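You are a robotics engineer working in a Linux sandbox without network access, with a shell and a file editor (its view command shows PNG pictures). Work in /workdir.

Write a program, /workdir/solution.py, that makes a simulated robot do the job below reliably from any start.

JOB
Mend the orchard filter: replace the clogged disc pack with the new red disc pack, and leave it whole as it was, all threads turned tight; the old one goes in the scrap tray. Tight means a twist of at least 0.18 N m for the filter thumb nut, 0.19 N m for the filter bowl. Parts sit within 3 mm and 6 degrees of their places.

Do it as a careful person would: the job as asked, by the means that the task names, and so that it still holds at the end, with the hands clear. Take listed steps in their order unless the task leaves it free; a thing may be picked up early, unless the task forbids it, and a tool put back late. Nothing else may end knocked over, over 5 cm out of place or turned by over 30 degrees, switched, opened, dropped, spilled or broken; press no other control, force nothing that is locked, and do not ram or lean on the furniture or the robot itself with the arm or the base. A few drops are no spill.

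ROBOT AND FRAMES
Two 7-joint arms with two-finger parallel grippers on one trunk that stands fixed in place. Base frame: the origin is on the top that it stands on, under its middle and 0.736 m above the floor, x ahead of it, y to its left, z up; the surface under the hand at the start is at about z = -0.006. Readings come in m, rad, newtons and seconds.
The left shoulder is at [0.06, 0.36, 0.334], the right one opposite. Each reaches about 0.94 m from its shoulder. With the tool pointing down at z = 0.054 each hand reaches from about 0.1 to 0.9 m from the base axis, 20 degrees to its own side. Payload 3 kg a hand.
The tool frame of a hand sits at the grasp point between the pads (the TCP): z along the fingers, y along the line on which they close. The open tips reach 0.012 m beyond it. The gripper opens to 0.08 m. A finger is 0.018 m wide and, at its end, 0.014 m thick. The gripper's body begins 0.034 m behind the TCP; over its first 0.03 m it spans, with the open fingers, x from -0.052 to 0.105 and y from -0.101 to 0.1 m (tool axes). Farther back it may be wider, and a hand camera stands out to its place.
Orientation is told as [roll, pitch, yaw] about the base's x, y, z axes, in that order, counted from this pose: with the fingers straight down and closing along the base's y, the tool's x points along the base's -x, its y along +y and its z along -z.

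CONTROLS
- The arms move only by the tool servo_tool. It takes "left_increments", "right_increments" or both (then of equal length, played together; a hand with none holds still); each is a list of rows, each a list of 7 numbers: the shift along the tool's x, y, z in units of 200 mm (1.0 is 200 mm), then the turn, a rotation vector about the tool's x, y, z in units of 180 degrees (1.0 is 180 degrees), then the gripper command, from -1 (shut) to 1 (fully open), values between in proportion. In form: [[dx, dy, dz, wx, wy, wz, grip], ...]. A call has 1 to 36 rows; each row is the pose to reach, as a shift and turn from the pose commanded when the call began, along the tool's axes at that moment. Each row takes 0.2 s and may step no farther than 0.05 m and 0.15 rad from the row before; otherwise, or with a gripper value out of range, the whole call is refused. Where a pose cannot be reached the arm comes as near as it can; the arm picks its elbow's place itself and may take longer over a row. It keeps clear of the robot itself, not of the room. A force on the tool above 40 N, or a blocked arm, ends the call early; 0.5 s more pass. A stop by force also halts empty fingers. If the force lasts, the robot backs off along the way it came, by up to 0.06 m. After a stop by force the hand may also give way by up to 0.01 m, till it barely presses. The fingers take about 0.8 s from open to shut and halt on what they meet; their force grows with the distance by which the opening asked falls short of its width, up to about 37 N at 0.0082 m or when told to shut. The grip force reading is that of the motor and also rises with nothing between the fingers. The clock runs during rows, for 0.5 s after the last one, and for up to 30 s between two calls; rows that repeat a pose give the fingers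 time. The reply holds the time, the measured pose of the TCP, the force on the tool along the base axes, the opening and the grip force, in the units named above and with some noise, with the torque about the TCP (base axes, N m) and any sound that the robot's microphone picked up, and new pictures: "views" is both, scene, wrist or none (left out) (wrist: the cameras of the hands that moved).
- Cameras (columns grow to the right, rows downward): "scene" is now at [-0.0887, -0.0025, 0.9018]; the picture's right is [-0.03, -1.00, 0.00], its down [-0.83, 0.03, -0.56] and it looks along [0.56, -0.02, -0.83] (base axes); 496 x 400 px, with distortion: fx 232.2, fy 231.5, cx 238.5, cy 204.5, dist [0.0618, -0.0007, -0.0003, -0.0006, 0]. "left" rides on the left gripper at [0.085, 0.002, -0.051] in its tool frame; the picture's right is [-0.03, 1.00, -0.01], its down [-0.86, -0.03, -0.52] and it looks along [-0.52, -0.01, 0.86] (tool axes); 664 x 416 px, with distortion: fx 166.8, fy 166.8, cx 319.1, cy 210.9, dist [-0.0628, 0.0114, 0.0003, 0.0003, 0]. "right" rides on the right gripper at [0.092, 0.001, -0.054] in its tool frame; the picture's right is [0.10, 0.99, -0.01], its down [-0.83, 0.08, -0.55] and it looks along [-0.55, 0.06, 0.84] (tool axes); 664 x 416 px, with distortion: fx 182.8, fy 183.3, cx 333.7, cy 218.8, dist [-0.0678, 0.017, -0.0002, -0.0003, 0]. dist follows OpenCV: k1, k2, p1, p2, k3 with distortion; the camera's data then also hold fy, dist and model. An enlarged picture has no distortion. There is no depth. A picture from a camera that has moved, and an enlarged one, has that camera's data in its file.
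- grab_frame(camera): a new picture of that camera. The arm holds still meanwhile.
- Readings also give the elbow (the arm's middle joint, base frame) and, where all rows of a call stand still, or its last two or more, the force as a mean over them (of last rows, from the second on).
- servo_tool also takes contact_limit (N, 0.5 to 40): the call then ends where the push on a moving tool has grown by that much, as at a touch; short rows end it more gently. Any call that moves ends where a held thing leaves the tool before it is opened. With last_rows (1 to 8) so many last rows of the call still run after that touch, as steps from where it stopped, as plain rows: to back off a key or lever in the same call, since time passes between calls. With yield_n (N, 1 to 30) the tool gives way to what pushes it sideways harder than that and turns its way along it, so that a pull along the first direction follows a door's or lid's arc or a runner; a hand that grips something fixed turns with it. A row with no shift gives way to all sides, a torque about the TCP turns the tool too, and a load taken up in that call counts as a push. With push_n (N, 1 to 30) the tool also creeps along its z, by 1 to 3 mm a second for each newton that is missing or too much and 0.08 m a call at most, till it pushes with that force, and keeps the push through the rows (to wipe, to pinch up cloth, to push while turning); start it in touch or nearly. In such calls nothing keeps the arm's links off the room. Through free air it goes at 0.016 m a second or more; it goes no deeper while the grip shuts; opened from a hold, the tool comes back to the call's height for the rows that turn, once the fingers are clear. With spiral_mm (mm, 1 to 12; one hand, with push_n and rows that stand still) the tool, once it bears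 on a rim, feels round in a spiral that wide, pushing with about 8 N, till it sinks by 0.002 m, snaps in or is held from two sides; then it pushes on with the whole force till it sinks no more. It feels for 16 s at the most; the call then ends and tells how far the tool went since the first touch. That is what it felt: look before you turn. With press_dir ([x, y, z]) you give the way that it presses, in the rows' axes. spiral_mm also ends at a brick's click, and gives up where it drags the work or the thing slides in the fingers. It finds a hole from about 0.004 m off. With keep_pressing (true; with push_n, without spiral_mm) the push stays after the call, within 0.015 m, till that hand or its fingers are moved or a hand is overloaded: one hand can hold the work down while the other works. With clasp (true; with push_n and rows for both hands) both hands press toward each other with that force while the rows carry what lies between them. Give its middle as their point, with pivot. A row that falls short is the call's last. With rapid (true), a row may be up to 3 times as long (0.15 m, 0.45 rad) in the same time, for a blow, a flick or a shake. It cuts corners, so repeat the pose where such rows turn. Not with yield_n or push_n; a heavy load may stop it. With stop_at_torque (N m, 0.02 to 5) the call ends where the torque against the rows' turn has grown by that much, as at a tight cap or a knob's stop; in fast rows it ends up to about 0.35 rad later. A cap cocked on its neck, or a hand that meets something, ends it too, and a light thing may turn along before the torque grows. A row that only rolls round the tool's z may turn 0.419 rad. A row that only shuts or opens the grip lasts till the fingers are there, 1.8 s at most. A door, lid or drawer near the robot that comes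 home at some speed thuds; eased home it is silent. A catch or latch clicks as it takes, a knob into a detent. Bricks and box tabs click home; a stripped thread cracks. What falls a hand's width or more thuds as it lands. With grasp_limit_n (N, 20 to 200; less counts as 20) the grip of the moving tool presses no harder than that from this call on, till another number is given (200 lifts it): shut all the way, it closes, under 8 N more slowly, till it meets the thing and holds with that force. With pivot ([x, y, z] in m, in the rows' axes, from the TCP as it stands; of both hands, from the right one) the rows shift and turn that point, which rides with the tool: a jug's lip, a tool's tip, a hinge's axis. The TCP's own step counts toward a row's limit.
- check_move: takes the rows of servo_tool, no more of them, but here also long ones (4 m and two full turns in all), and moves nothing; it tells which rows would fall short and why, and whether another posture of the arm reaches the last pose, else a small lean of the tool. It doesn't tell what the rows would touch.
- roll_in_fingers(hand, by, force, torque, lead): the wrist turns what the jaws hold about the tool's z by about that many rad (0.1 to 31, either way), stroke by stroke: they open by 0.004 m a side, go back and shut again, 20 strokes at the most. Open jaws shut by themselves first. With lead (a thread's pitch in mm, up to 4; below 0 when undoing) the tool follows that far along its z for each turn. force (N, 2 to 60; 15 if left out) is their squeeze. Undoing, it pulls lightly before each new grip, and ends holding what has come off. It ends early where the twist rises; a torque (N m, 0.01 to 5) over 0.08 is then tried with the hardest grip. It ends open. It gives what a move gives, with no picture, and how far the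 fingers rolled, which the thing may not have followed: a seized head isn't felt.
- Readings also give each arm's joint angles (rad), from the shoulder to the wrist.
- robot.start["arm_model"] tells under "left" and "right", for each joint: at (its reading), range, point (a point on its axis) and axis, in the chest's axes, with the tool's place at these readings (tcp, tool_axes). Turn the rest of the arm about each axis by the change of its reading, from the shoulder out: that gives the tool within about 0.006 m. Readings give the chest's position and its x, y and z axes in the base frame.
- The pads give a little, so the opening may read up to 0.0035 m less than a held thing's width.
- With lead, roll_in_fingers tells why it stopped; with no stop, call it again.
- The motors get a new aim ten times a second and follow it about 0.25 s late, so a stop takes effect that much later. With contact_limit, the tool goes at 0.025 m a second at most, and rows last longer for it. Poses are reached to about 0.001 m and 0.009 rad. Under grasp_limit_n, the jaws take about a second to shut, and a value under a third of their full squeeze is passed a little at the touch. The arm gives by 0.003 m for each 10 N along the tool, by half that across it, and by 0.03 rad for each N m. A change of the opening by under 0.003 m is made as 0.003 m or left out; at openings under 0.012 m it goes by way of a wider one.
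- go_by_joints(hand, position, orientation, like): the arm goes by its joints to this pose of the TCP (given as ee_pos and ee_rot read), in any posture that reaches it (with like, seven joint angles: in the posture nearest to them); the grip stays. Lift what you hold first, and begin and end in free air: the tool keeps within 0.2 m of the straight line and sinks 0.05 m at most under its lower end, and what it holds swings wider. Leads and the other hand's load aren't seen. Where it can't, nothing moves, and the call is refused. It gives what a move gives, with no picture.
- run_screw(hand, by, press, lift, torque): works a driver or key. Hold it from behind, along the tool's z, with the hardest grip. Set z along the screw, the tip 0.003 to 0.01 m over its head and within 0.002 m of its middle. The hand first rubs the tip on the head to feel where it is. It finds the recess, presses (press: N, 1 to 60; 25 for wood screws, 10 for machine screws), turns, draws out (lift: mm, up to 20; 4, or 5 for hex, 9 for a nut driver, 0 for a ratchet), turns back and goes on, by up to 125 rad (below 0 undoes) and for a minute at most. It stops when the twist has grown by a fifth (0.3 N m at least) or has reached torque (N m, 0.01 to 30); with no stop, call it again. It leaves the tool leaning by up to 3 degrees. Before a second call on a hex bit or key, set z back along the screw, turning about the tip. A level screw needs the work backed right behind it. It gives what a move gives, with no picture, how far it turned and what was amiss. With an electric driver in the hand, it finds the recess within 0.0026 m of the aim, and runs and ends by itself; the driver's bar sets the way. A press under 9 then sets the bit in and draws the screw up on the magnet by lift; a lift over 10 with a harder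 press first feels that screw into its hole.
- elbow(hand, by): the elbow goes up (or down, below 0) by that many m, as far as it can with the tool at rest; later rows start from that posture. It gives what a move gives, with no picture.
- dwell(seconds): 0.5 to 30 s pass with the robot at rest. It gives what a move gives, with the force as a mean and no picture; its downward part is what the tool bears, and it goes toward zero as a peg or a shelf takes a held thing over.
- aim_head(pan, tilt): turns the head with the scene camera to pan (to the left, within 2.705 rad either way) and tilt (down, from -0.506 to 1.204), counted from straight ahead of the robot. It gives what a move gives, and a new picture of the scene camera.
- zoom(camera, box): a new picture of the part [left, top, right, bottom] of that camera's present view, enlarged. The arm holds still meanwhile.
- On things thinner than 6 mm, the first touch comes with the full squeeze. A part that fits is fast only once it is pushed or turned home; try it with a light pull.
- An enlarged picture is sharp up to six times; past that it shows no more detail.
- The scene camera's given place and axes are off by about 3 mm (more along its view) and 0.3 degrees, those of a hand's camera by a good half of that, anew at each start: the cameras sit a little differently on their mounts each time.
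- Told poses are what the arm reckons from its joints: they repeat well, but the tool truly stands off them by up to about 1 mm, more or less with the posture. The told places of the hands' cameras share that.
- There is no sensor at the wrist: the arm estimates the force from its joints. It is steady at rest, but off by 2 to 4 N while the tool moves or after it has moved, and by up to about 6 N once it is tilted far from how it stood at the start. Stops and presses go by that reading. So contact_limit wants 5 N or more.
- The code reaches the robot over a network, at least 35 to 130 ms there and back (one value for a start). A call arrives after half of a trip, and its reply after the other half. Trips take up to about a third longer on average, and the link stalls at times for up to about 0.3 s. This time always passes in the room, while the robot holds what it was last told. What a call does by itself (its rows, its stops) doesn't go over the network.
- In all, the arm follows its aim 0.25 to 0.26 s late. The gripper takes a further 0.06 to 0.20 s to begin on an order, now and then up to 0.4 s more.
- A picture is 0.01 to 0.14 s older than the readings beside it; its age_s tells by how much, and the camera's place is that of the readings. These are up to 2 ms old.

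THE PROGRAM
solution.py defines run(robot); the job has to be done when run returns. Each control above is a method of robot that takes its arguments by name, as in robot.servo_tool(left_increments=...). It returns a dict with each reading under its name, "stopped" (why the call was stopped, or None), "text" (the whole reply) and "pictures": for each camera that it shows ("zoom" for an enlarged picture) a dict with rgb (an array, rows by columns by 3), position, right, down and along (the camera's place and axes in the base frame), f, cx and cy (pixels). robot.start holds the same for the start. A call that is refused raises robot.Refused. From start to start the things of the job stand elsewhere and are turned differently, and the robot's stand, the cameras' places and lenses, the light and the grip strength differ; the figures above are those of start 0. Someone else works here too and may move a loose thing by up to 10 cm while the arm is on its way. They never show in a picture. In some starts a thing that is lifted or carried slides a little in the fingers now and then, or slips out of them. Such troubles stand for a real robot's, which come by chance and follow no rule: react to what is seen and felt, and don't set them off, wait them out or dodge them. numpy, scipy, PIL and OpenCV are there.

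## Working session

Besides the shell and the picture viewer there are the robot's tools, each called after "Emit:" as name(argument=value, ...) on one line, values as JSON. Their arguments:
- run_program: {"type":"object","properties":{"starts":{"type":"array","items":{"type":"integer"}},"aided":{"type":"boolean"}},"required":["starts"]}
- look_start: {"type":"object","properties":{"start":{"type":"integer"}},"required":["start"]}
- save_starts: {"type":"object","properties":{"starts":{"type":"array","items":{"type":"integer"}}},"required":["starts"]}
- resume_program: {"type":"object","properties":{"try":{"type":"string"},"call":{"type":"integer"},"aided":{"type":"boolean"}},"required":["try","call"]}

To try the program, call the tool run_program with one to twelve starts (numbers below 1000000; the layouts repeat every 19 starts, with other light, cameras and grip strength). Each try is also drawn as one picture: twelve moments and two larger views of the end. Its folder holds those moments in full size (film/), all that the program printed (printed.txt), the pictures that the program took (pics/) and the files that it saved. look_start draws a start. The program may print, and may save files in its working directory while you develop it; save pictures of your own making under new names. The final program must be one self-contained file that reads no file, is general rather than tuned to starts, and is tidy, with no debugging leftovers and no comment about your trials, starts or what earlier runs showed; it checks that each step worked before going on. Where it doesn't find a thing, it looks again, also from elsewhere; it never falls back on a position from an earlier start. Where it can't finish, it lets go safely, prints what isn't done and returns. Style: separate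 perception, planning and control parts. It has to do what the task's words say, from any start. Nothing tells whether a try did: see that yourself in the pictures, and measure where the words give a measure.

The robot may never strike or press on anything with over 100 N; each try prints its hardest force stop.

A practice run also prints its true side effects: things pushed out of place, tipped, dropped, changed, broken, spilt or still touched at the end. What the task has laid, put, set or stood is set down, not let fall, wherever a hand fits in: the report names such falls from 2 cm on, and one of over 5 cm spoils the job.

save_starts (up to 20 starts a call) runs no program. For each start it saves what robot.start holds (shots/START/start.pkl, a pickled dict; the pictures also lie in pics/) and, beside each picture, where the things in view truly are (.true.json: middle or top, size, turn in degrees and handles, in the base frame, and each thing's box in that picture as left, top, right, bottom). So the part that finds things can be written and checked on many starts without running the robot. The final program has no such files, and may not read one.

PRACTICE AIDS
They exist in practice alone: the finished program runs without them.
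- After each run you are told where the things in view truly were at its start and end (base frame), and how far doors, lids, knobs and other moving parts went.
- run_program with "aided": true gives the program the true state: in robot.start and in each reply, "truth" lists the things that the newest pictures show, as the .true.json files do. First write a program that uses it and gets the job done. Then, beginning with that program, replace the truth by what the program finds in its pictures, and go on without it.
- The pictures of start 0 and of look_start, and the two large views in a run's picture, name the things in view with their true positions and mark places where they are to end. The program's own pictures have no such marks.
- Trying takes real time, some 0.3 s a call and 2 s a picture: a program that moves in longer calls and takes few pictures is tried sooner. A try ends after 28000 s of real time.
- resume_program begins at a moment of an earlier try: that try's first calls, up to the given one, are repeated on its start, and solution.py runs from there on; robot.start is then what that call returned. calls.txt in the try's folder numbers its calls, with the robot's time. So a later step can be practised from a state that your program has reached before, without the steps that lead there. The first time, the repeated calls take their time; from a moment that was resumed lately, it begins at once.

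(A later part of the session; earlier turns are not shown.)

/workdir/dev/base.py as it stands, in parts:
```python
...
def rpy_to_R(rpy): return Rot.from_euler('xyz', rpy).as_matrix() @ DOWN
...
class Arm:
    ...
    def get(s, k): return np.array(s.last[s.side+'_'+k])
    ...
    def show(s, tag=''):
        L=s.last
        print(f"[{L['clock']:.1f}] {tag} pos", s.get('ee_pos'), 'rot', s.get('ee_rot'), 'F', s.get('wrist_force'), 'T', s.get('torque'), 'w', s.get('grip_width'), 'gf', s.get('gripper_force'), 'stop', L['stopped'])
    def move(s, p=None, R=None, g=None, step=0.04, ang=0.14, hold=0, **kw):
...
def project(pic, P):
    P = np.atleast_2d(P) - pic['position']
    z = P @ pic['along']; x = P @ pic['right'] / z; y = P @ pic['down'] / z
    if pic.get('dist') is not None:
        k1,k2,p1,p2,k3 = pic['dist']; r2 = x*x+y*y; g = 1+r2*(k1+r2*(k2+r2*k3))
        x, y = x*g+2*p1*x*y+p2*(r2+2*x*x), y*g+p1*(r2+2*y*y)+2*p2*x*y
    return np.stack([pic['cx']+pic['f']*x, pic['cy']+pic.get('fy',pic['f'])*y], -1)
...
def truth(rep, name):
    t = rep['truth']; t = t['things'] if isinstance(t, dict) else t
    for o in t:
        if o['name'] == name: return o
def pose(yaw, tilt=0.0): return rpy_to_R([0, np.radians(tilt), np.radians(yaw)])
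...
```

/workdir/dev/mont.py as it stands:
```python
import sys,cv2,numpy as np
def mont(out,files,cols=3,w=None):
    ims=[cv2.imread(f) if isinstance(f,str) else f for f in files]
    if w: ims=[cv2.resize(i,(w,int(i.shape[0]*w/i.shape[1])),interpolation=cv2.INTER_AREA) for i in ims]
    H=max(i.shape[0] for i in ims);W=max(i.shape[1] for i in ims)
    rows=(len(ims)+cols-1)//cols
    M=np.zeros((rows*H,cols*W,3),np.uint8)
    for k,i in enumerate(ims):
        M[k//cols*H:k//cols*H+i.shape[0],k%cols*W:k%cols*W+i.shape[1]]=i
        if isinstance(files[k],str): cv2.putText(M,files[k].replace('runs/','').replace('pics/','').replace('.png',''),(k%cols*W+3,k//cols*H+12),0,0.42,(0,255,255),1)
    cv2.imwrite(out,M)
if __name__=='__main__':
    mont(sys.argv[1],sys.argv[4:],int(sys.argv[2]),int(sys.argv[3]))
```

Emit:
resume_program(try="005_start0", call=41, aided=true)

```text
start 0: the program ran to its end; ended at 355 s after 56 calls; force stops 1, the hardest at 132 N; side effects: none; picture: runs/006_start0/film.png
truly, at the start (base frame, m): filter head middle [0.483, -0.097, 0.073], turned 63.0 degrees; red disc pack middle [0.483, -0.333, 0.013], turned 76.0 degrees; yellow disc pack middle [0.483, -0.097, 0.095], turned 63.0 degrees; blue disc pack middle [0.483, -0.097, 0.117], turned 63.0 degrees; filter collar middle [0.483, -0.097, 0.133], turned 63.0 degrees; filter thumb nut middle [0.483, -0.097, 0.149], turned 52.0 degrees; filter bowl middle [0.483, -0.097, 0.12], turned 63.0 degrees; clogged disc pack middle [0.483, -0.097, 0.073], turned 63.0 degrees; filter scrap top [0.532, 0.11, -0.002], turned 92.0 degrees; filter spares board middle [0.538, -0.293, 0.003], turned 39.0 degrees
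truly, at the end (base frame, m): filter head middle [0.483, -0.097, 0.073], turned 63.0 degrees; red disc pack middle [0.483, -0.333, 0.013], turned 76.0 degrees; yellow disc pack middle [0.425, -0.412, 0.005], turned 124.0 degrees; blue disc pack middle [0.419, -0.269, 0.005], turned 122.0 degrees; filter collar middle [0.629, -0.19, -0.001], turned 123.0 degrees; filter thumb nut middle [0.63, -0.029, 0.002], turned -72.0 degrees; filter bowl middle [0.531, -0.481, 0.064], turned -72.0 degrees; clogged disc pack middle [0.483, -0.098, 0.073], turned 63.0 degrees; filter scrap top [0.532, 0.11, -0.002], turned 92.0 degrees; scrap tray middle [0.532, 0.11, 0.009], turned 92.0 degrees; filter spares board middle [0.538, -0.293, 0.003], turned 39.0 degrees; orchard filter leaflet middle [0.222, 0.004, 0.127], turned 97.0 degrees; orange t-shirt middle [0.201, -0.621, 0.03], its own corners (two of the hem, then the upper outer ends) [[0.271, -0.623, 0.002], [0.213, -0.622, 0.002], [0.174, -0.524, 0.001], [0.254, -0.712, 0.001]], the middle of its top edge [0.097, -0.603, 0.002], 22% lying open; small wash basket middle [0.208, -0.626, 0.027], turned 86.0 degrees
1.054] F [ 1.3 -0.8 -0.3] T [-0.04  0.15 -0.11] w 0.041 gf 36.7 stop None
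    truth [('filter collar', [0.483, -0.098, 0.184], 63.0, 0)]
[310.6] down pos [ 0.6289 -0.1903  0.0104] rot [0.006 0.737 0.   ] F [ 0.7 -2.7 -0.8] T [ 0.13  0.19 -0.31] w 0.041 gf 37.0 stop stopped in row 10 (right hand): the force on the tool changed by as much as was asked; the commanded pose now lies on the row's line, as far along as the tool got
[315.9] above pos [ 0.4828 -0.0971  0.2037] rot [-0.003  0.731 -1.053] F [-0.2 -3.9 -0.5] T [ 0.3  -0.01 -0.33] w 0.0639 gf 0.2 stop None
[-0.358  0.187  0.721  2.3    0.742  0.984  0.901]
[319.9] at pos [ 0.4827 -0.0972  0.1243] rot [-0.003  0.731 -1.051] F [ 0.5 -3.4  1. ] T [ 0.19  0.07 -0.27] w 0.0639 gf 0.1 stop None
[321.5] shut pos [ 0.4827 -0.0972  0.1243] rot [-0.003  0.731 -1.051] F [ 0.5 -3.7  1.1] T [ 0.2   0.08 -0.28] w 0.0411 gf 37.2 stop None
    truth [('blue disc pack', [0.483, -0.098, 0.117], 63.0, 0)]
[325.0] lift pos [ 0.4823 -0.0967  0.1934] rot [-0.003  0.731 -1.051] F [ 0.  -1.  -0.2] T [ 0.12  0.13 -0.25] w 0.0411 gf 37.2 stop None
    truth [('blue disc pack', [0.482, -0.097, 0.186], 63.0, 0)]
[330.6] down pos [ 0.4199 -0.2702  0.0184] rot [-0.002  0.733 -0.012] F [ 1.3 -2.5 -1. ] T [ 0.16  0.14 -0.42] w 0.0411 gf 36.9 stop stopped in row 6 (right hand): the force on the tool changed by as much as was asked; the commanded pose now lies on the row's line, as far along as the tool got
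[336.2] above pos [ 0.4814 -0.0967  0.2041] rot [-1.00e-03  7.33e-01 -1.04e+00] F [-0.3 -1.3  1.9] T [-0.01 -0.1  -0.29] w 0.0643 gf 0.0 stop None
[-0.325  0.182  0.688  2.299  0.745  0.997  0.89 ]
[341.3] at pos [ 0.4816 -0.0964  0.1032] rot [-1.000e-03  7.330e-01 -1.038e+00] F [-2.2 -3.1  1.1] T [ 0.13 -0.23 -0.46] w 0.0643 gf 0.0 stop None
[342.8] shut pos [ 0.4817 -0.0964  0.1033] rot [ 0.     0.731 -1.038] F [-2.5 -1.9  1.9] T [ 0.   -0.27 -0.34] w 0.0411 gf 36.3 stop None
    truth [('yellow disc pack', [0.482, -0.098, 0.095], 63.0, 0)]
[347.3] lift pos [ 0.4807 -0.0968  0.1938] rot [ 0.     0.731 -1.038] F [-0.4 -2.3 -1.7] T [ 0.31  0.07 -0.3 ] w 0.0411 gf 37.1 stop None
    truth [('yellow disc pack', [0.482, -0.098, 0.186], 63.0, 0)]
[352.5] down pos [ 0.421  -0.4001  0.0726] rot [-0.01   0.729 -0.005] F [-0.9 -3.6  1.4] T [ 0.3  -0.15 -0.42] w 0.0411 gf 37.2 stop stopped in row 4 (right hand): the force on the tool changed by as much as was asked; the commanded pose now lies on the row's line, as far along as the tool got
```

```bash
cd /workdir; head -22 runs/006_start0/printed.txt | cut -c1-220
```

```text
[243.4] roll pos [ 0.4833 -0.0982  0.1596] rot [-0.004 -0.006 -1.662] F [ 0.7 -3.4  3.9] T [ 0.27 -0.09 -0.18] w 0.0454 gf 0.2 stop None
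    >> fingers rolled: -14.835 | strokes: 6
wall 153.52613639831543
    truth [('filter thumb nut', [0.483, -0.097, 0.153], -170.0, 0)]
[275.8] roll pos [ 0.4826 -0.0971  0.1652] rot [ 1.000e-03 -5.000e-03 -1.834e+00] F [-1.1 -2.7 -0.1] T [ 0.36 -0.12 -0.09] w 0.0282 gf 21.3 stop it has come off its thread and is still held
    >> fingers rolled: -6.109 | strokes: 3 | stopped: it has come off its thread and is still held
    truth [('filter thumb nut', [0.483, -0.097, 0.159], -177.0, 0)]
[277.6] lift pos [ 0.4833 -0.0974  0.1954] rot [ 0.    -0.007 -1.835] F [-0.9 -1.7  1.2] T [ 0.14 -0.14 -0.22] w 0.0281 gf 36.2 stop None
    >> right joints allow a turn about the tool's z of: [5.934, -0.349]
[281.6]  pos [ 0.4837 -0.0975  0.2259] rot [ 3.000e-03 -2.000e-03  2.733e+00] F [-0.5 -2.2  1.5] T [ 0.18 -0.14 -0.14] w 0.0281 gf 36.6 stop None
[-0.986  0.129  1.545  2.36  -0.183  0.791 -2.046]
[290.6] down pos [ 0.6307 -0.0294  0.0087] rot [-0.002 -0.002  0.008] F [-1.5 -1.6  1.6] T [ 0.2  -0.31 -0.1 ] w 0.0281 gf 36.4 stop stopped in row 10 (right hand): the force on the tool changed by as much as was asked; 
[296.4] above pos [ 0.483  -0.0972  0.204 ] rot [ 0.     0.735 -1.057] F [ 1.5 -3.2 -0.2] T [ 0.2   0.12 -0.26] w 0.0641 gf 0.0 stop None
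[-0.374  0.187  0.735  2.304  0.747  0.981  0.901]
[299.7] at pos [ 0.4826 -0.0974  0.1441] rot [-0.002  0.733 -1.054] F [ 0.8 -2.2  1.9] T [ 0.04  0.01 -0.13] w 0.0641 gf 0.2 stop None
[301.2] shut pos [ 0.4825 -0.0975  0.144 ] rot [-0.002  0.733 -1.054] F [ 0.6 -2.2  1.9] T [ 0.04  0.02 -0.14] w 0.041 gf 36.2 stop None
    truth [('filter collar', [0.482, -0.098, 0.133], 63.0, 0)]
[304.1] lift pos [ 0.4828 -0.0977  0.1943] rot [-0.002  0.735 -1.054] F [ 1.3 -0.8 -0.3] T [-0.04  0.15 -0.11] w 0.041 gf 36.7 stop None
    truth [('filter collar', [0.483, -0.098, 0.184], 63.0, 0)]
[310.6] down pos [ 0.6289 -0.1903  0.0104] rot [0.006 0.737 0.   ] F [ 0.7 -2.7 -0.8] T [ 0.13  0.19 -0.31] w 0.041 gf 37.0 stop stopped in row 10 (right hand): the force on the tool changed by as much as was asked; the 
[315.9] above pos [ 0.4828 -0.0971  0.2037] rot [-0.003  0.731 -1.053] F [-0.2 -3.9 -0.5] T [ 0.3  -0.01 -0.33] w 0.0639 gf 0.2 stop None
[-0.358  0.187  0.721  2.3    0.742  0.984  0.901]
```

```bash
cd /workdir && P=runs/006_start0/pics; ls $P | grep png | tr '\n' ' '; ls runs/006_start0/film; Z=($(ls $P/*zoom.png)); python3 dev/mont.py my/a.png 3 0 ${Z[2]} ${Z[3]} ${Z[4]} ${Z[6]} ${Z[13]} ${Z[14]} ${Z[15]} ${Z[16]} ${Z[17]}; python3 dev/mont.py my/b.png 2 0 $(ls runs/006_start0/film/*| tail -1) $(ls $P/*right.png | tail -1)
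```

```text
055_zoom.png 058_left.png 059_zoom.png 062_zoom.png 063_right.png 064_zoom.png 073_right.png 074_zoom.png 076_right.png 077_zoom.png 078_zoom.png 079_right.png 080_zoom.png 081_zoom.png 087_right.png 088_right.png 089_zoom.png 091_right.png 092_zoom.png 093_zoom.png 094_right.png 096_zoom.png 097_zoom.png 102_right.png 103_right.png 104_zoom.png 106_right.png 108_zoom.png 109_zoom.png 110_right.png 111_zoom.png 112_zoom.png 117_right.png 00_77s.png
01_125s.png
02_133s.png
03_140s.png
04_148s.png
05_174s.png
06_276s.png
07_291s.png
08_306s.png
09_325s.png
10_343s.png
11_355s.png
```

View /workdir/my/a.png

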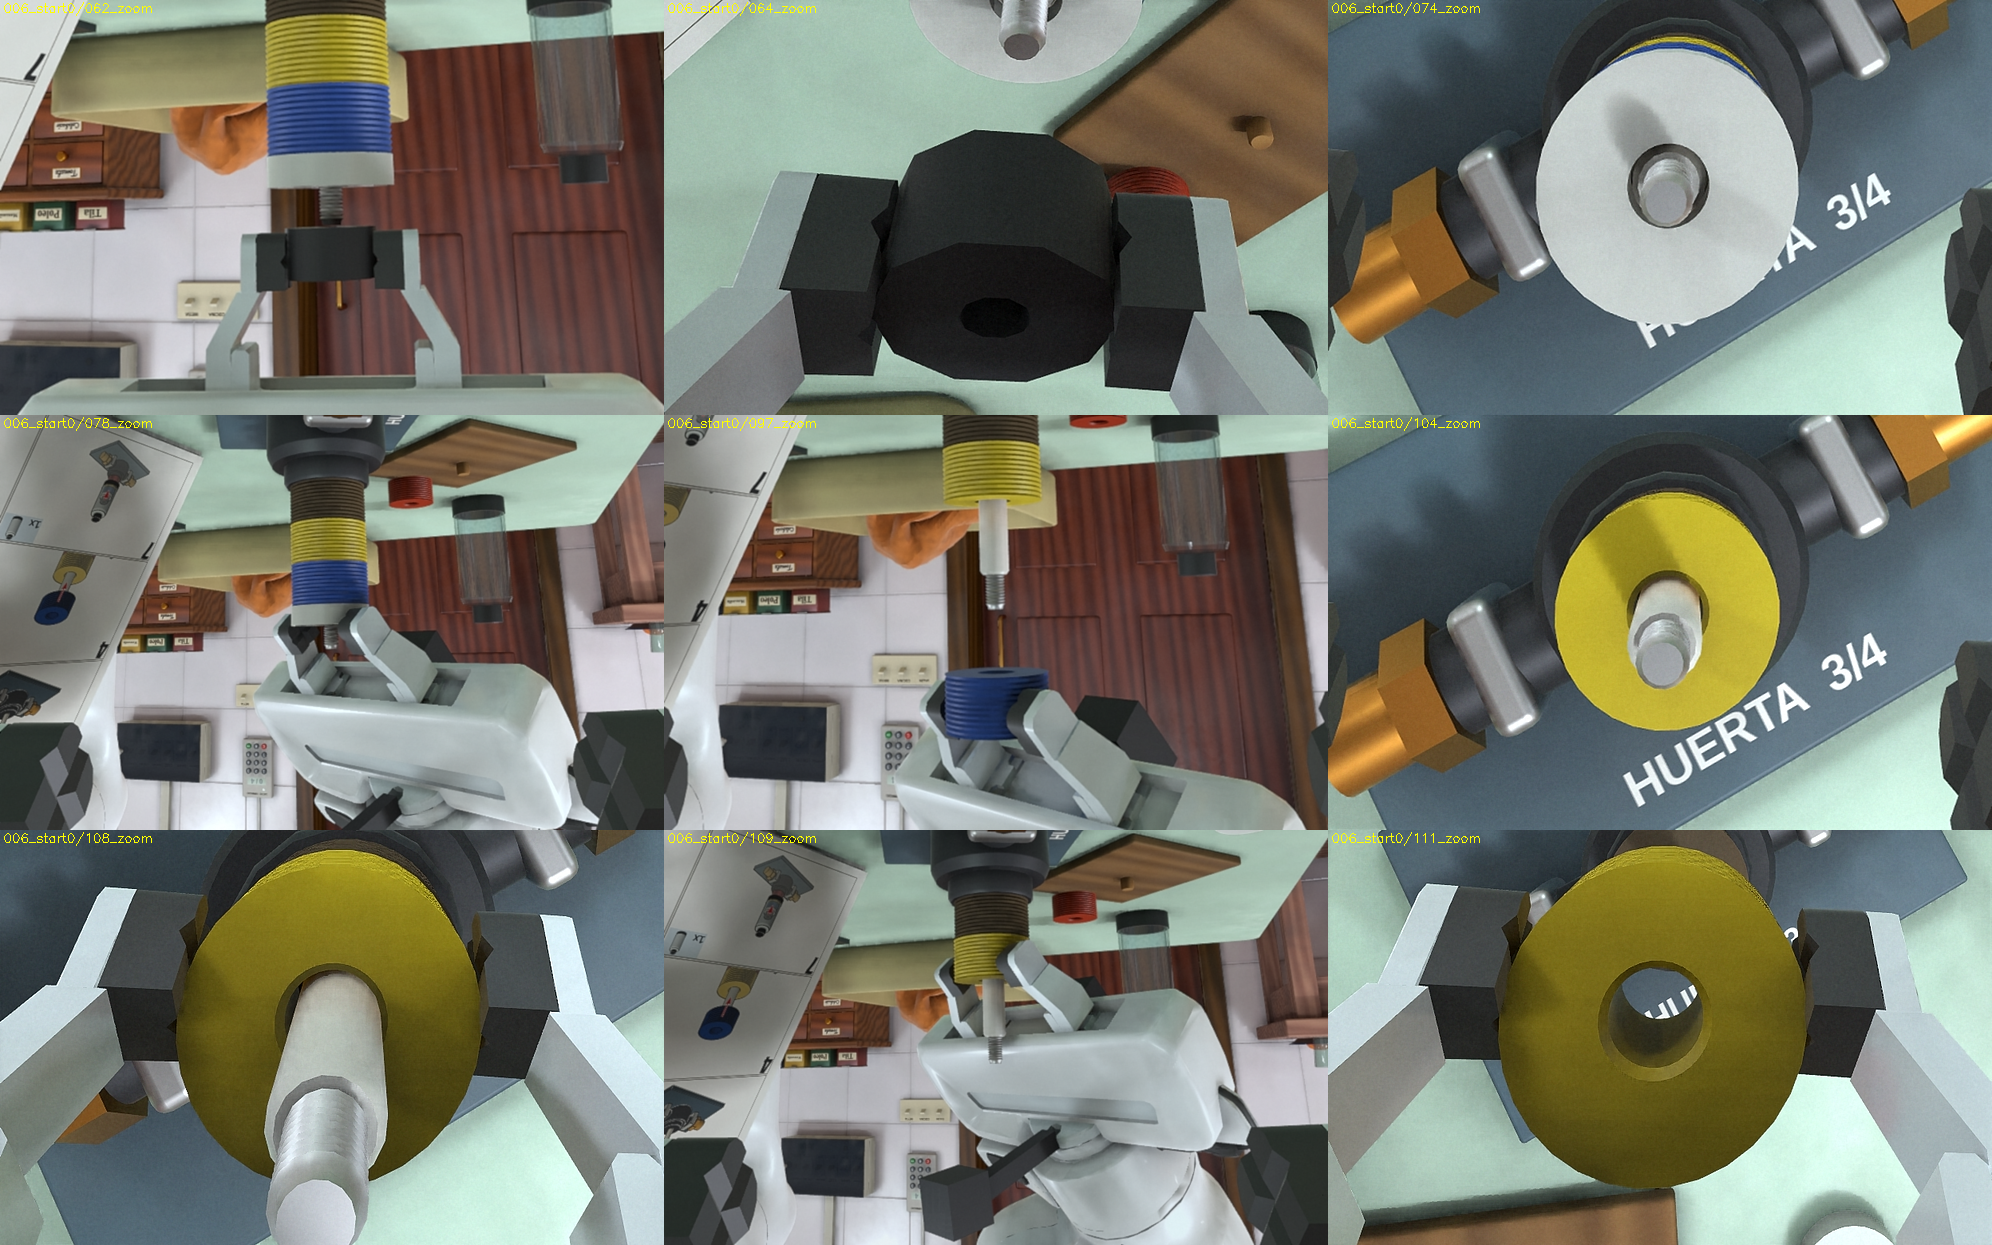

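```bash
cd /workdir && cat >> dev/base.py <<'EOF'
def zoom_pts(robot, cam, pic, P):
    uv = project(pic, np.array(P)); H, W = pic['rgb'].shape[:2]
    lo, hi = uv.min(0), uv.max(0); c=(lo+hi)/2
    half = min(W/2, max((hi-lo)[0]/2, (hi-lo)[1]/2*W/H, W/12)); hv=half*H/W
    u = np.clip(c[0], half, W-half); v = np.clip(c[1], hv, H-hv)
    return robot.zoom(camera=cam, box=[float(u-half), float(v-hv), float(u+half), float(v+hv)])
def cube(c, r): return np.array(c)+r*np.vstack([np.eye(3),-np.eye(3)])
def handcam(robot, a):
    s=robot.start; c=handcam.c if hasattr(handcam,'c') else None
    if c is None:
        s = s if 'right' in s['pictures'] else robot.grab_frame(camera='right')
        p=s['pictures']['right']; R=rpy_to_R(s['right_ee_rot'])
        c=dict(p); c['position']=R.T@(p['position']-s['right_ee_pos'])
        for k in ('right','down','along'): c[k]=R.T@p[k]
        handcam.c=c
    R=rpy_to_R(a.get('ee_rot')); o=dict(c); o['position']=a.get('ee_pos')+R@c['position']
    for k in ('right','down','along'): o[k]=R@c[k]
    return o
EOF
cat dev/base.py - > solution.py <<'EOF'
def run(robot):
    t0=time.time()
    log={}
    def keep(name,r):
        log[name]=r
    Z=np.array([0,0,1.])
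    sc=robot.start['pictures']['scene']; keep('start',robot.start)
    k=0
    for x0,x1 in ((0.05,0.45),(0.42,0.9)):
        for y0,y1 in ((-0.65,-0.08),(-0.12,0.45)):
            keep(f'tile{k}',zoom_pts(robot,'scene',sc,[[x,y,0] for x in (x0,x1) for y in (y0,y1)])); k+=1
    B=truth(robot.start,'filter bowl'); K=np.array([*B['centre'][:2],B['foot_top_z'][1]])
    keep('scene_filter',zoom_pts(robot,'scene',sc,cube(K-Z*0.12,0.13)))
    a = Arm(robot, 'right'); l=Arm(robot,'left')
    l.move([0.35,0.6,0.45])
    for k,(yaw,tilt,h) in enumerate([(45,0,0.035),(-45,0,0.035),(-135,0,0.035),(-60,42,0.04)]):
        if k==0: a.move(K+Z*0.12,pose(yaw,tilt))
        a.move(K+Z*h,pose(yaw,tilt),hold=2); a.show()
        keep(f'knob{k}',zoom_pts(robot,'right',handcam(robot,a),cube(K,0.03)))
        if k in (1,3):
            keep(f'fing{k}',zoom_pts(robot,'right',handcam(robot,a),[a.p+a.R@[x,y,z] for x in (-.01,.01) for y in (-.06,.06) for z in (-0.01,0.015)]))
    Rp=np.array(truth(robot.start,'red disc pack')['centre'])
    a.move(Rp+Z*0.22); a.move(Rp+Z*0.12,hold=2,contact_limit=20)
    keep('red',zoom_pts(robot,'right',handcam(robot,a),cube(Rp,0.05)))
    keep('fing5',zoom_pts(robot,'right',handcam(robot,a),[a.p+a.R@[x,y,z] for x in (-.01,.01) for y in (-.06,.06) for z in (-0.01,0.015)]))
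    pickle.dump(log,open('log.pkl','wb'))
    print('wall',t0,time.time())
EOF
```

```text
(no output)
```

Emit:
run_program(starts=[1,2,3,4,6,8,9,12,15,16], aided=true)

```text
start 1: the program ran to its end; ended at 26 s after 21 calls; force stops 0; side effects: none; picture: runs/007_start1/film.png
truly, at the start (base frame, m): filter head middle [0.49, -0.037, 0.078], turned 129.0 degrees; red disc pack middle [0.525, -0.292, 0.018], turned 100.0 degrees; yellow disc pack middle [0.49, -0.037, 0.1], turned 129.0 degrees; blue disc pack middle [0.49, -0.037, 0.122], turned 129.0 degrees; filter collar middle [0.49, -0.037, 0.138], turned 129.0 degrees; filter thumb nut middle [0.49, -0.037, 0.153], turned -101.0 degrees; filter bowl middle [0.49, -0.037, 0.127], turned -21.0 degrees; clogged disc pack middle [0.49, -0.037, 0.078], turned 129.0 degrees; filter scrap top [0.405, 0.178, 0.003], turned 92.0 degrees; filter spares board middle [0.536, -0.327, 0.008], turned 107.0 degrees
truly, at the end (base frame, m): filter head middle [0.49, -0.037, 0.078], turned 129.0 degrees; red disc pack middle [0.525, -0.292, 0.018], turned 100.0 degrees; yellow disc pack middle [0.49, -0.037, 0.1], turned 129.0 degrees; blue disc pack middle [0.49, -0.037, 0.122], turned 129.0 degrees; filter collar middle [0.49, -0.037, 0.138], turned 129.0 degrees; filter thumb nut middle [0.49, -0.037, 0.153], turned -101.0 degrees; filter bowl middle [0.49, -0.037, 0.127], turned -21.0 degrees; clogged disc pack middle [0.49, -0.037, 0.078], turned 129.0 degrees; filter scrap top [0.405, 0.178, 0.003], turned 92.0 degrees; filter spares board middle [0.536, -0.327, 0.008], turned 107.0 degrees; orange t-shirt middle [0.308, -0.594, 0.037], its own corners (two of the hem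, then the upper outer ends) [[0.373, -0.578, 0.007], [0.319, -0.594, 0.007], [0.255, -0.509, 0.006], [0.378, -0.657, 0.006]], the middle of its top edge [0.205, -0.606, 0.007], 21% lying open; small wash basket middle [0.302, -0.586, 0.032], turned 103.0 degrees; orchard filter leaflet middle [0.205, -0.05, 0.132], turned 94.0 degrees
[7.2]  pos [ 0.4903 -0.0365  0.231 ] rot [0.002 0.002 0.783] F [-0.7  0.8  0. ] T [-0.16 -0.13 -0.14] w 0.0801 gf 0.0 stop None
[10.6]  pos [ 0.4904 -0.0367  0.2308] rot [ 0.003 -0.002 -0.785] F [-1.2 -0.3  0.6] T [-0.12 -0.05 -0.42] w 0.0801 gf 0.0 stop None
[15.9]  pos [ 0.4899 -0.0362  0.2308] rot [ 3.000e-03 -1.000e-03 -2.166e+00] F [0.4 0.5 1.2] T [-0.16  0.08 -0.14] w 0.0801 gf 0.1 stop None
[19.2]  pos [ 0.4898 -0.0368  0.2362] rot [ 0.004  0.731 -0.855] F [ 0.3  2.7 -1. ] T [-0.4   0.07  0.09] w 0.0801 gf 0.0 stop None
wall 1799047488.252969 1799047512.9875815

start 2: the program ran to its end; ended at 28 s after 21 calls; force stops 0; side effects: none; picture: runs/007_start2/film.png
truly, at the start (base frame, m): filter head middle [0.519, -0.046, 0.077], turned 117.0 degrees; red disc pack middle [0.526, -0.272, 0.016], turned 106.0 degrees; yellow disc pack middle [0.519, -0.046, 0.1], turned 117.0 degrees; blue disc pack middle [0.519, -0.046, 0.122], turned 117.0 degrees; filter collar middle [0.519, -0.046, 0.138], turned 117.0 degrees; filter thumb nut middle [0.519, -0.046, 0.15], turned 117.0 degrees; filter bowl middle [0.519, -0.046, 0.125], turned -150.0 degrees; clogged disc pack middle [0.519, -0.046, 0.078], turned 117.0 degrees; filter scrap top [0.485, 0.227, 0.003], turned 108.0 degrees; scrap tray middle [0.485, 0.227, 0.014], turned 108.0 degrees
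truly, at the end (base frame, m): filter head middle [0.519, -0.046, 0.077], turned 117.0 degrees; red disc pack middle [0.526, -0.272, 0.016], turned 106.0 degrees; yellow disc pack middle [0.519, -0.046, 0.1], turned 117.0 degrees; blue disc pack middle [0.519, -0.046, 0.122], turned 117.0 degrees; filter collar middle [0.519, -0.046, 0.138], turned 117.0 degrees; filter thumb nut middle [0.519, -0.046, 0.15], turned 117.0 degrees; filter bowl middle [0.519, -0.046, 0.125], turned -150.0 degrees; clogged disc pack middle [0.519, -0.046, 0.078], turned 117.0 degrees; filter scrap top [0.485, 0.227, 0.003], turned 108.0 degrees; filter spares board middle [0.44, -0.263, 0.008], turned 44.0 degrees; orange t-shirt middle [0.275, -0.551, 0.035], its own corners (two of the hem, then the upper outer ends) [[0.344, -0.541, 0.006], [0.287, -0.551, 0.006], [0.231, -0.46, 0.006], [0.342, -0.626, 0.006]], the middle of its top edge [0.17, -0.551, 0.006], 22% lying open; small wash basket middle [0.277, -0.546, 0.032], turned 97.0 degrees
[8.5]  pos [ 0.5188 -0.0467  0.2306] rot [ 0.003 -0.003  0.787] F [-1.2 -0.7  0.4] T [-0.05  0.    0.01] w 0.08 gf 0.0 stop None
[12.8]  pos [ 0.5187 -0.0458  0.2302] rot [ 0.     0.004 -0.782] F [-1.3 -1.2 -0.5] T [-0.22 -0.22 -0.03] w 0.08 gf 0.0 stop None
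[17.1]  pos [ 0.5185 -0.0467  0.2308] rot [-0.003  0.003 -2.283] F [-1.8 -0.9  1.3] T [-0.2  -0.11  0.08] w 0.08 gf 0.0 stop None
[20.5]  pos [ 0.5187 -0.0477  0.2356] rot [ 0.     0.736 -0.974] F [-0.5  1.   1.7] T [-0.29 -0.19  0.02] w 0.08 gf 0.0 stop None
wall 1799047490.4721663 1799047515.6571443

start 3: the program ran to its end; ended at 23 s after 21 calls; force stops 0; side effects: none; picture: runs/007_start3/film.png
truly, at the start (base frame, m): filter head middle [0.317, -0.025, 0.07], turned 134.0 degrees; red disc pack middle [0.471, -0.182, 0.003], turned 134.0 degrees; yellow disc pack middle [0.317, -0.025, 0.093], turned 134.0 degrees; blue disc pack middle [0.317, -0.025, 0.115], turned 134.0 degrees; filter collar middle [0.317, -0.025, 0.131], turned 134.0 degrees; filter thumb nut middle [0.317, -0.025, 0.145], turned -74.0 degrees; filter bowl middle [0.317, -0.025, 0.117], turned 134.0 degrees; clogged disc pack middle [0.317, -0.025, 0.071], turned 134.0 degrees; filter scrap top [0.177, 0.25, -0.004], turned 125.0 degrees; filter spares board middle [0.556, -0.139, 0.001], turned 148.0 degrees
truly, at the end (base frame, m): filter head middle [0.317, -0.025, 0.07], turned 134.0 degrees; red disc pack middle [0.471, -0.182, 0.003], turned 134.0 degrees; yellow disc pack middle [0.317, -0.025, 0.093], turned 134.0 degrees; blue disc pack middle [0.317, -0.025, 0.115], turned 134.0 degrees; filter collar middle [0.317, -0.025, 0.131], turned 134.0 degrees; filter thumb nut middle [0.317, -0.025, 0.145], turned -74.0 degrees; filter bowl middle [0.317, -0.025, 0.117], turned 134.0 degrees; clogged disc pack middle [0.317, -0.025, 0.071], turned 134.0 degrees; filter scrap top [0.177, 0.25, -0.004], turned 125.0 degrees; filter spares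 board middle [0.556, -0.139, 0.001], turned 148.0 degrees; orchard filter leaflet middle [0.197, -0.221, 0.124], turned 132.0 degrees; orange t-shirt middle [0.522, -0.522, 0.029], its own corners (two of the hem, then the upper outer ends) [[0.567, -0.472, -0.001], [0.531, -0.516, -0.001], [0.43, -0.481, -0.001], [0.616, -0.535, -0.001]], the middle of its top edge [0.443, -0.59, 0.0], 21% lying open; small wash basket middle [0.512, -0.518, 0.025], turned 137.0 degrees
[6.8]  pos [ 0.3166 -0.0248  0.2217] rot [-0.004 -0.002  0.789] F [ 0.4 -2.2 -0.4] T [0.06 0.06 0.13] w 0.0801 gf 0.0 stop None
[10.3]  pos [ 0.3166 -0.0251  0.2215] rot [ 0.003 -0.004 -0.784] F [ 0.2 -0.9 -2.2] T [ 0.13 -0.12  0.13] w 0.0801 gf 0.0 stop None
[13.0]  pos [ 0.317  -0.0251  0.2216] rot [ 0.002 -0.002 -1.951] F [-0.4 -1.7 -2.1] T [ 0.08 -0.09  0.  ] w 0.0801 gf 0.1 stop None
[16.2]  pos [ 0.3171 -0.0259  0.2271] rot [ 0.004  0.733 -0.641] F [ 1.9 -0.4 -1.1] T [0.12 0.19 0.14] w 0.0801 gf 0.0 stop None
wall 1799047521.3883662 1799047543.688885

start 4: the program ran to its end; ended at 26 s after 21 calls; force stops 0; side effects: none; picture: runs/007_start4/film.png
truly, at the start (base frame, m): filter head middle [0.592, -0.045, 0.071], turned 101.0 degrees; red disc pack middle [0.506, -0.27, 0.01], turned 92.0 degrees; yellow disc pack middle [0.592, -0.045, 0.094], turned 101.0 degrees; blue disc pack middle [0.592, -0.045, 0.116], turned 101.0 degrees; filter collar middle [0.592, -0.045, 0.132], turned 101.0 degrees; filter thumb nut middle [0.592, -0.045, 0.146], turned -54.0 degrees; filter bowl middle [0.592, -0.045, 0.119], turned 101.0 degrees; clogged disc pack middle [0.592, -0.045, 0.072], turned 101.0 degrees; filter scrap top [0.461, 0.184, -0.003], turned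 111.0 degrees; filter spares board middle [0.587, -0.242, 0.002], turned 144.0 degrees
truly, at the end (base frame, m): filter head middle [0.592, -0.045, 0.071], turned 101.0 degrees; red disc pack middle [0.506, -0.27, 0.01], turned 92.0 degrees; yellow disc pack middle [0.592, -0.045, 0.094], turned 101.0 degrees; blue disc pack middle [0.592, -0.045, 0.116], turned 101.0 degrees; filter collar middle [0.592, -0.045, 0.132], turned 101.0 degrees; filter thumb nut middle [0.592, -0.045, 0.146], turned -54.0 degrees; filter bowl middle [0.592, -0.045, 0.119], turned 101.0 degrees; clogged disc pack middle [0.592, -0.045, 0.072], turned 101.0 degrees; filter scrap top [0.461, 0.184, -0.003], turned 111.0 degrees; filter spares board middle [0.587, -0.242, 0.002], turned 144.0 degrees; orchard filter leaflet middle [0.216, -0.068, 0.126], turned 97.0 degrees; orange t-shirt middle [0.299, -0.586, 0.031], its own corners (two of the hem, then the upper outer ends) [[0.365, -0.571, 0.001], [0.311, -0.586, 0.001], [0.247, -0.5, 0.0], [0.369, -0.65, 0.0]], the middle of its top edge [0.196, -0.597, 0.001], 21% lying open; small wash basket middle [0.294, -0.577, 0.026], turned 102.0 degrees
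[7.6]  pos [ 0.5912 -0.0451  0.2226] rot [0.002 0.002 0.782] F [ 0.3  0.3 -0.1] T [-0.07 -0.02  0.2 ] w 0.0799 gf 0.1 stop None
[11.0]  pos [ 0.5916 -0.0453  0.2226] rot [ 0.004  0.    -0.786] F [ 1.   0.1 -1.5] T [ 0.08  0.08 -0.02] w 0.0799 gf 0.0 stop None
[15.1]  pos [ 0.5924 -0.0463  0.2229] rot [-1.000e-03  0.000e+00 -2.255e+00] F [-0.3  0.2 -1.5] T [ 0.07 -0.07  0.09] w 0.0799 gf 0.0 stop None
[19.1]  pos [ 0.592  -0.0451  0.2276] rot [ 0.     0.735 -0.949] F [-1.4 -0.4 -0.3] T [ 0.06 -0.25 -0.04] w 0.0799 gf 0.2 stop None
wall 1799047504.2325082 1799047527.755136

start 6: the program ran to its end; ended at 24 s after 21 calls; force stops 0; side effects: none; picture: runs/007_start6/film.png
truly, at the start (base frame, m): filter head middle [0.401, -0.093, 0.071], turned 106.0 degrees; red disc pack middle [0.557, -0.252, 0.004], turned 118.0 degrees; yellow disc pack middle [0.401, -0.093, 0.094], turned 106.0 degrees; blue disc pack middle [0.401, -0.093, 0.116], turned 106.0 degrees; filter collar middle [0.401, -0.093, 0.132], turned 106.0 degrees; filter thumb nut middle [0.401, -0.093, 0.146], turned 104.0 degrees; filter bowl middle [0.401, -0.093, 0.119], turned 106.0 degrees; clogged disc pack middle [0.401, -0.093, 0.072], turned 106.0 degrees; filter scrap top [0.395, 0.149, -0.003], turned 103.0 degrees; filter spares board middle [0.508, -0.336, 0.002], turned 122.0 degrees; scrap tray middle [0.395, 0.149, 0.008], turned 103.0 degrees
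truly, at the end (base frame, m): filter head middle [0.401, -0.093, 0.071], turned 106.0 degrees; red disc pack middle [0.557, -0.252, 0.004], turned 118.0 degrees; yellow disc pack middle [0.401, -0.093, 0.094], turned 106.0 degrees; blue disc pack middle [0.401, -0.093, 0.116], turned 106.0 degrees; filter collar middle [0.401, -0.093, 0.132], turned 106.0 degrees; filter thumb nut middle [0.401, -0.093, 0.146], turned 104.0 degrees; filter bowl middle [0.401, -0.093, 0.119], turned 106.0 degrees; clogged disc pack middle [0.401, -0.093, 0.072], turned 106.0 degrees; filter scrap top [0.395, 0.149, -0.003], turned 103.0 degrees; filter spares board middle [0.508, -0.336, 0.002], turned 122.0 degrees; orchard filter leaflet middle [0.202, -0.079, 0.126], turned 103.0 degrees; scrap tray middle [0.395, 0.149, 0.008], turned 103.0 degrees
[7.8]  pos [ 0.4011 -0.0924  0.2232] rot [0.002 0.002 0.785] F [-0.2  1.3  1.2] T [-0.17  0.02  0.06] w 0.08 gf 0.1 stop None
[11.3]  pos [ 0.4009 -0.0925  0.2229] rot [-0.002  0.    -0.782] F [0.6 2.4 1.8] T [-0.23 -0.03  0.16] w 0.08 gf 0.1 stop None
[14.4]  pos [ 0.4009 -0.0923  0.2234] rot [-0.003  0.    -2.203] F [ 2.1  1.5 -0.2] T [-0.17  0.14  0.04] w 0.08 gf 0.1 stop None
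[17.6]  pos [ 0.4014 -0.0929  0.2285] rot [-0.003  0.733 -0.895] F [0.7 2.  0.1] T [-0.34 -0.02  0.45] w 0.08 gf 0.0 stop None
wall 1799047506.6626003 1799047529.5825286

start 8: the program ran to its end; ended at 25 s after 21 calls; force stops 0; side effects: none; picture: runs/007_start8/film.png
truly, at the start (base frame, m): filter head middle [0.477, -0.162, 0.069], turned 67.0 degrees; red disc pack middle [0.499, -0.391, 0.007], turned 79.0 degrees; yellow disc pack middle [0.477, -0.162, 0.092], turned 67.0 degrees; blue disc pack middle [0.477, -0.162, 0.114], turned 67.0 degrees; filter collar middle [0.477, -0.162, 0.13], turned 67.0 degrees; filter thumb nut middle [0.477, -0.162, 0.142], turned 67.0 degrees; filter bowl middle [0.477, -0.162, 0.119], turned -12.0 degrees; clogged disc pack middle [0.477, -0.162, 0.07], turned 67.0 degrees; filter scrap top [0.507, 0.128, -0.005], turned 90.0 degrees; filter spares board middle [0.578, -0.371, 0.0], turned 131.0 degrees; scrap tray middle [0.507, 0.128, 0.006], turned 90.0 degrees; orchard filter leaflet middle [0.239, -0.078, 0.123], turned 93.0 degrees
truly, at the end (base frame, m): filter head middle [0.477, -0.162, 0.069], turned 67.0 degrees; red disc pack middle [0.499, -0.391, 0.007], turned 79.0 degrees; yellow disc pack middle [0.477, -0.162, 0.092], turned 67.0 degrees; blue disc pack middle [0.477, -0.162, 0.114], turned 67.0 degrees; filter collar middle [0.477, -0.162, 0.13], turned 67.0 degrees; filter thumb nut middle [0.477, -0.162, 0.142], turned 67.0 degrees; filter bowl middle [0.477, -0.162, 0.119], turned -12.0 degrees; clogged disc pack middle [0.477, -0.162, 0.07], turned 67.0 degrees; filter scrap top [0.507, 0.128, -0.005], turned 90.0 degrees; filter spares board middle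 [0.578, -0.371, 0.0], turned 131.0 degrees; orange t-shirt middle [0.229, -0.593, 0.028], its own corners (two of the hem, then the upper outer ends) [[0.296, -0.59, -0.002], [0.24, -0.595, -0.002], [0.194, -0.499, -0.002], [0.285, -0.669, -0.002]], the middle of its top edge [0.126, -0.584, -0.002], 21% lying open; small wash basket middle [0.225, -0.583, 0.024], turned 91.0 degrees; orchard filter leaflet middle [0.239, -0.078, 0.123], turned 93.0 degrees
[7.7]  pos [ 0.4763 -0.1619  0.2233] rot [0.    0.005 0.785] F [ 1.3 -1.3 -2.1] T [ 0.08  0.1  -0.06] w 0.08 gf 0.1 stop None
[11.1]  pos [ 0.4766 -0.1618  0.2227] rot [-0.002  0.003 -0.78 ] F [ 1.6 -2.1  1.1] T [ 0.18  0.15 -0.21] w 0.08 gf 0.2 stop None
[14.9]  pos [ 0.477  -0.1625  0.2229] rot [ 0.    -0.004 -2.358] F [ 1.4 -2.3 -0.6] T [0.17 0.1  0.01] w 0.08 gf 0.2 stop None
[18.2]  pos [ 0.4769 -0.1621  0.2286] rot [ 0.004  0.731 -1.044] F [ 0.6 -2.  -0.4] T [0.1  0.17 0.  ] w 0.08 gf 0.0 stop None
wall 1799047507.8157651 1799047530.1586607

start 9: the program ran to its end; ended at 23 s after 21 calls; force stops 0; side effects: none; picture: runs/007_start9/film.png
truly, at the start (base frame, m): filter head middle [0.472, 0.09, 0.078], turned 157.0 degrees; red disc pack middle [0.607, -0.072, 0.019], turned 152.0 degrees; yellow disc pack middle [0.472, 0.09, 0.101], turned 157.0 degrees; blue disc pack middle [0.472, 0.09, 0.123], turned 157.0 degrees; filter collar middle [0.472, 0.09, 0.139], turned 157.0 degrees; filter thumb nut middle [0.472, 0.09, 0.152], turned -74.0 degrees; filter bowl middle [0.472, 0.09, 0.127], turned -43.0 degrees; clogged disc pack middle [0.472, 0.09, 0.079], turned 157.0 degrees; filter scrap top [0.193, 0.159, 0.004], turned 131.0 degrees; filter spares board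 middle [0.645, -0.101, 0.009], turned 170.0 degrees
truly, at the end (base frame, m): filter head middle [0.472, 0.09, 0.078], turned 157.0 degrees; red disc pack middle [0.607, -0.072, 0.019], turned 152.0 degrees; yellow disc pack middle [0.472, 0.09, 0.101], turned 157.0 degrees; blue disc pack middle [0.472, 0.09, 0.123], turned 157.0 degrees; filter collar middle [0.472, 0.09, 0.139], turned 157.0 degrees; filter thumb nut middle [0.472, 0.09, 0.152], turned -74.0 degrees; filter bowl middle [0.472, 0.09, 0.127], turned -43.0 degrees; clogged disc pack middle [0.472, 0.09, 0.079], turned 157.0 degrees; filter scrap top [0.193, 0.159, 0.004], turned 131.0 degrees; filter spares board middle [0.645, -0.101, 0.009], turned 170.0 degrees
[6.5]  pos [0.4715 0.0893 0.231 ] rot [ 0.    -0.003  0.783] F [-0.3 -1.5  0.9] T [0.1  0.01 0.16] w 0.0799 gf 0.1 stop None
[10.1]  pos [0.4717 0.0896 0.2307] rot [ 0.002 -0.002 -0.786] F [-0.3 -2.7 -0.1] T [0.23 0.06 0.08] w 0.0799 gf 0.1 stop None
[12.8]  pos [0.4713 0.0909 0.2311] rot [ 0.003  0.005 -1.904] F [-0.2 -1.8 -0.6] T [0.1  0.   0.02] w 0.0799 gf 0.1 stop None
[16.1]  pos [0.4721 0.0896 0.2359] rot [ 0.002  0.734 -0.597] F [-0.8 -2.2 -0.4] T [ 0.19  0.04 -0.21] w 0.0799 gf 0.0 stop None
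wall 1799047488.346455 1799047511.457198

start 12: the program ran to its end; ended at 25 s after 21 calls; force stops 0; side effects: none; picture: runs/007_start12/film.png
truly, at the start (base frame, m): filter head middle [0.328, -0.057, 0.076], turned 131.0 degrees; red disc pack middle [0.542, -0.136, 0.017], turned 141.0 degrees; yellow disc pack middle [0.328, -0.057, 0.099], turned 131.0 degrees; blue disc pack middle [0.328, -0.057, 0.121], turned 131.0 degrees; filter collar middle [0.328, -0.057, 0.137], turned 131.0 degrees; filter thumb nut middle [0.328, -0.057, 0.151], turned -79.0 degrees; filter bowl middle [0.328, -0.057, 0.126], turned 57.0 degrees; clogged disc pack middle [0.328, -0.057, 0.077], turned 131.0 degrees; filter scrap top [0.194, 0.13, 0.002], turned 152.0 degrees; filter spares board middle [0.56, -0.077, 0.007], turned 180.0 degrees; orchard filter leaflet middle [0.2, -0.205, 0.131], turned 142.0 degrees; orange t-shirt middle [0.558, -0.506, 0.036], its own corners (two of the hem, then the upper outer ends) [[0.598, -0.452, 0.006], [0.566, -0.499, 0.006], [0.462, -0.473, 0.005], [0.652, -0.51, 0.005]], the middle of its top edge [0.485, -0.58, 0.006], 21% lying open
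truly, at the end (base frame, m): filter head middle [0.328, -0.057, 0.076], turned 131.0 degrees; red disc pack middle [0.542, -0.136, 0.017], turned 141.0 degrees; yellow disc pack middle [0.328, -0.057, 0.099], turned 131.0 degrees; blue disc pack middle [0.328, -0.057, 0.121], turned 131.0 degrees; filter collar middle [0.328, -0.057, 0.137], turned 131.0 degrees; filter thumb nut middle [0.328, -0.057, 0.151], turned -79.0 degrees; filter bowl middle [0.328, -0.057, 0.126], turned 57.0 degrees; clogged disc pack middle [0.328, -0.057, 0.077], turned 131.0 degrees; filter scrap top [0.194, 0.13, 0.002], turned 152.0 degrees; filter spares board middle [0.56, -0.077, 0.007], turned 180.0 degrees; orchard filter leaflet middle [0.2, -0.205, 0.131], turned 142.0 degrees; scrap tray middle [0.194, 0.13, 0.013], turned 152.0 degrees
[7.7]  pos [ 0.3281 -0.0568  0.2309] rot [-0.003  0.     0.784] F [-0.6  1.4 -1.3] T [-0.05  0.03  0.01] w 0.08 gf 0.0 stop None
[11.2]  pos [ 0.3284 -0.0568  0.2313] rot [-0.004 -0.002 -0.783] F [-1.   1.   0.3] T [-0.01 -0.01  0.  ] w 0.08 gf 0.1 stop None
[14.2]  pos [ 0.3283 -0.0564  0.2304] rot [ 2.000e-03  4.000e-03 -2.042e+00] F [ 0.1  1.5 -0.2] T [-0.03  0.01 -0.02] w 0.08 gf 0.0 stop None
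[17.6]  pos [ 0.3278 -0.057   0.2361] rot [ 0.003  0.731 -0.726] F [-1.3 -0.9 -0.6] T [ 0.22 -0.02 -0.06] w 0.08 gf 0.1 stop None
wall 1799047521.1426866 1799047542.6516268

start 15: the program ran to its end; ended at 25 s after 21 calls; force stops 0; side effects: none; picture: runs/007_start15/film.png
truly, at the start (base frame, m): filter head middle [0.406, 0.083, 0.075], turned 162.0 degrees; red disc pack middle [0.534, -0.085, 0.015], turned 133.0 degrees; yellow disc pack middle [0.406, 0.083, 0.097], turned 162.0 degrees; blue disc pack middle [0.406, 0.083, 0.119], turned 162.0 degrees; filter collar middle [0.406, 0.083, 0.135], turned 162.0 degrees; filter thumb nut middle [0.406, 0.083, 0.15], turned 82.0 degrees; filter bowl middle [0.406, 0.083, 0.122], turned 162.0 degrees; clogged disc pack middle [0.406, 0.083, 0.075], turned 162.0 degrees; filter scrap top [0.149, 0.143, 0.0], turned 128.0 degrees; filter spares board middle [0.569, -0.088, 0.005], turned -162.0 degrees; orchard filter leaflet middle [0.26, -0.235, 0.129], turned 133.0 degrees
truly, at the end (base frame, m): filter head middle [0.406, 0.083, 0.075], turned 162.0 degrees; red disc pack middle [0.534, -0.085, 0.015], turned 133.0 degrees; yellow disc pack middle [0.406, 0.083, 0.097], turned 162.0 degrees; blue disc pack middle [0.406, 0.083, 0.119], turned 162.0 degrees; filter collar middle [0.406, 0.083, 0.135], turned 162.0 degrees; filter thumb nut middle [0.406, 0.083, 0.15], turned 82.0 degrees; filter bowl middle [0.406, 0.083, 0.122], turned 162.0 degrees; clogged disc pack middle [0.406, 0.083, 0.075], turned 162.0 degrees; filter scrap top [0.149, 0.143, 0.0], turned 128.0 degrees; filter spares board middle [0.569, -0.088, 0.005], turned -162.0 degrees; orchard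 filter leaflet middle [0.26, -0.235, 0.129], turned 133.0 degrees
[7.6]  pos [0.4063 0.0833 0.2262] rot [0.003 0.002 0.787] F [ 2.3 -4.4 -0.6] T [ 0.32  0.12 -0.02] w 0.08 gf 0.0 stop None
[11.1]  pos [0.4062 0.0836 0.226 ] rot [ 0.002  0.    -0.787] F [-0.2 -2.3  0.4] T [ 0.37  0.09 -0.14] w 0.08 gf 0.0 stop None
[14.0]  pos [0.4057 0.0842 0.2262] rot [ 0.     0.    -1.833] F [ 1.  -2.3 -0.3] T [ 0.21  0.14 -0.19] w 0.08 gf 0.0 stop None
[17.3]  pos [0.4066 0.0836 0.2307] rot [ 0.005  0.733 -0.52 ] F [ 0.8  0.2 -2.5] T [ 0.25  0.03 -0.12] w 0.08 gf 0.0 stop None
wall 1799047505.5100722 1799047528.4526815

start 16: the program ran to its end; ended at 28 s after 21 calls; force stops 0; side effects: none; picture: runs/007_start16/film.png
truly, at the start (base frame, m): filter head middle [0.415, -0.022, 0.077], turned 124.0 degrees; red disc pack middle [0.614, -0.109, 0.016], turned 155.0 degrees; yellow disc pack middle [0.415, -0.022, 0.099], turned 124.0 degrees; blue disc pack middle [0.415, -0.022, 0.121], turned 124.0 degrees; filter collar middle [0.415, -0.022, 0.137], turned 124.0 degrees; filter thumb nut middle [0.415, -0.022, 0.151], turned -138.0 degrees; filter bowl middle [0.415, -0.022, 0.124], turned 124.0 degrees; clogged disc pack middle [0.415, -0.022, 0.077], turned 124.0 degrees; filter scrap top [0.195, 0.214, 0.002], turned 160.0 degrees; filter spares board middle [0.603, -0.187, 0.007], turned 92.0 degrees; orange t-shirt middle [0.555, -0.532, 0.036], its own corners (two of the hem, then the upper outer ends) [[0.599, -0.481, 0.006], [0.564, -0.525, 0.006], [0.462, -0.493, 0.005], [0.649, -0.543, 0.005]], the middle of its top edge [0.478, -0.602, 0.006], 21% lying open; small wash basket middle [0.545, -0.528, 0.031], turned 138.0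 degrees
truly, at the end (base frame, m): filter head middle [0.415, -0.022, 0.077], turned 124.0 degrees; red disc pack middle [0.614, -0.109, 0.016], turned 155.0 degrees; yellow disc pack middle [0.415, -0.022, 0.099], turned 124.0 degrees; blue disc pack middle [0.415, -0.022, 0.121], turned 124.0 degrees; filter collar middle [0.415, -0.022, 0.137], turned 124.0 degrees; filter thumb nut middle [0.415, -0.022, 0.151], turned -138.0 degrees; filter bowl middle [0.415, -0.022, 0.124], turned 124.0 degrees; clogged disc pack middle [0.415, -0.022, 0.077], turned 124.0 degrees; filter scrap top [0.195, 0.214, 0.002], turned 160.0 degrees; filter spares board middle [0.603, -0.187, 0.007], turned 92.0 degrees; orchard filter leaflet middle [0.239, -0.211, 0.131], turned 139.0 degrees
[8.8]  pos [ 0.4157 -0.0222  0.228 ] rot [ 0.002 -0.002  0.785] F [-0.9 -1.6 -1.2] T [ 0.21 -0.17  0.09] w 0.0799 gf 0.1 stop None
[12.3]  pos [ 0.4155 -0.0218  0.2276] rot [ 0.    -0.005 -0.785] F [-0.3 -0.5  1. ] T [ 0.08 -0.07  0.1 ] w 0.0799 gf 0.0 stop None
[17.7]  pos [ 0.4156 -0.0217  0.2279] rot [ 0.004  0.    -2.044] F [-1.1  0.6  0.1] T [-0.01 -0.15  0.06] w 0.0799 gf 0.0 stop None
[21.0]  pos [ 0.4156 -0.0224  0.2333] rot [ 0.003  0.731 -0.737] F [-2.2 -1.2  1.3] T [-0.12 -0.45 -0.12] w 0.0799 gf 0.1 stop None
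wall 1799047487.2904415 1799047513.1636355
```

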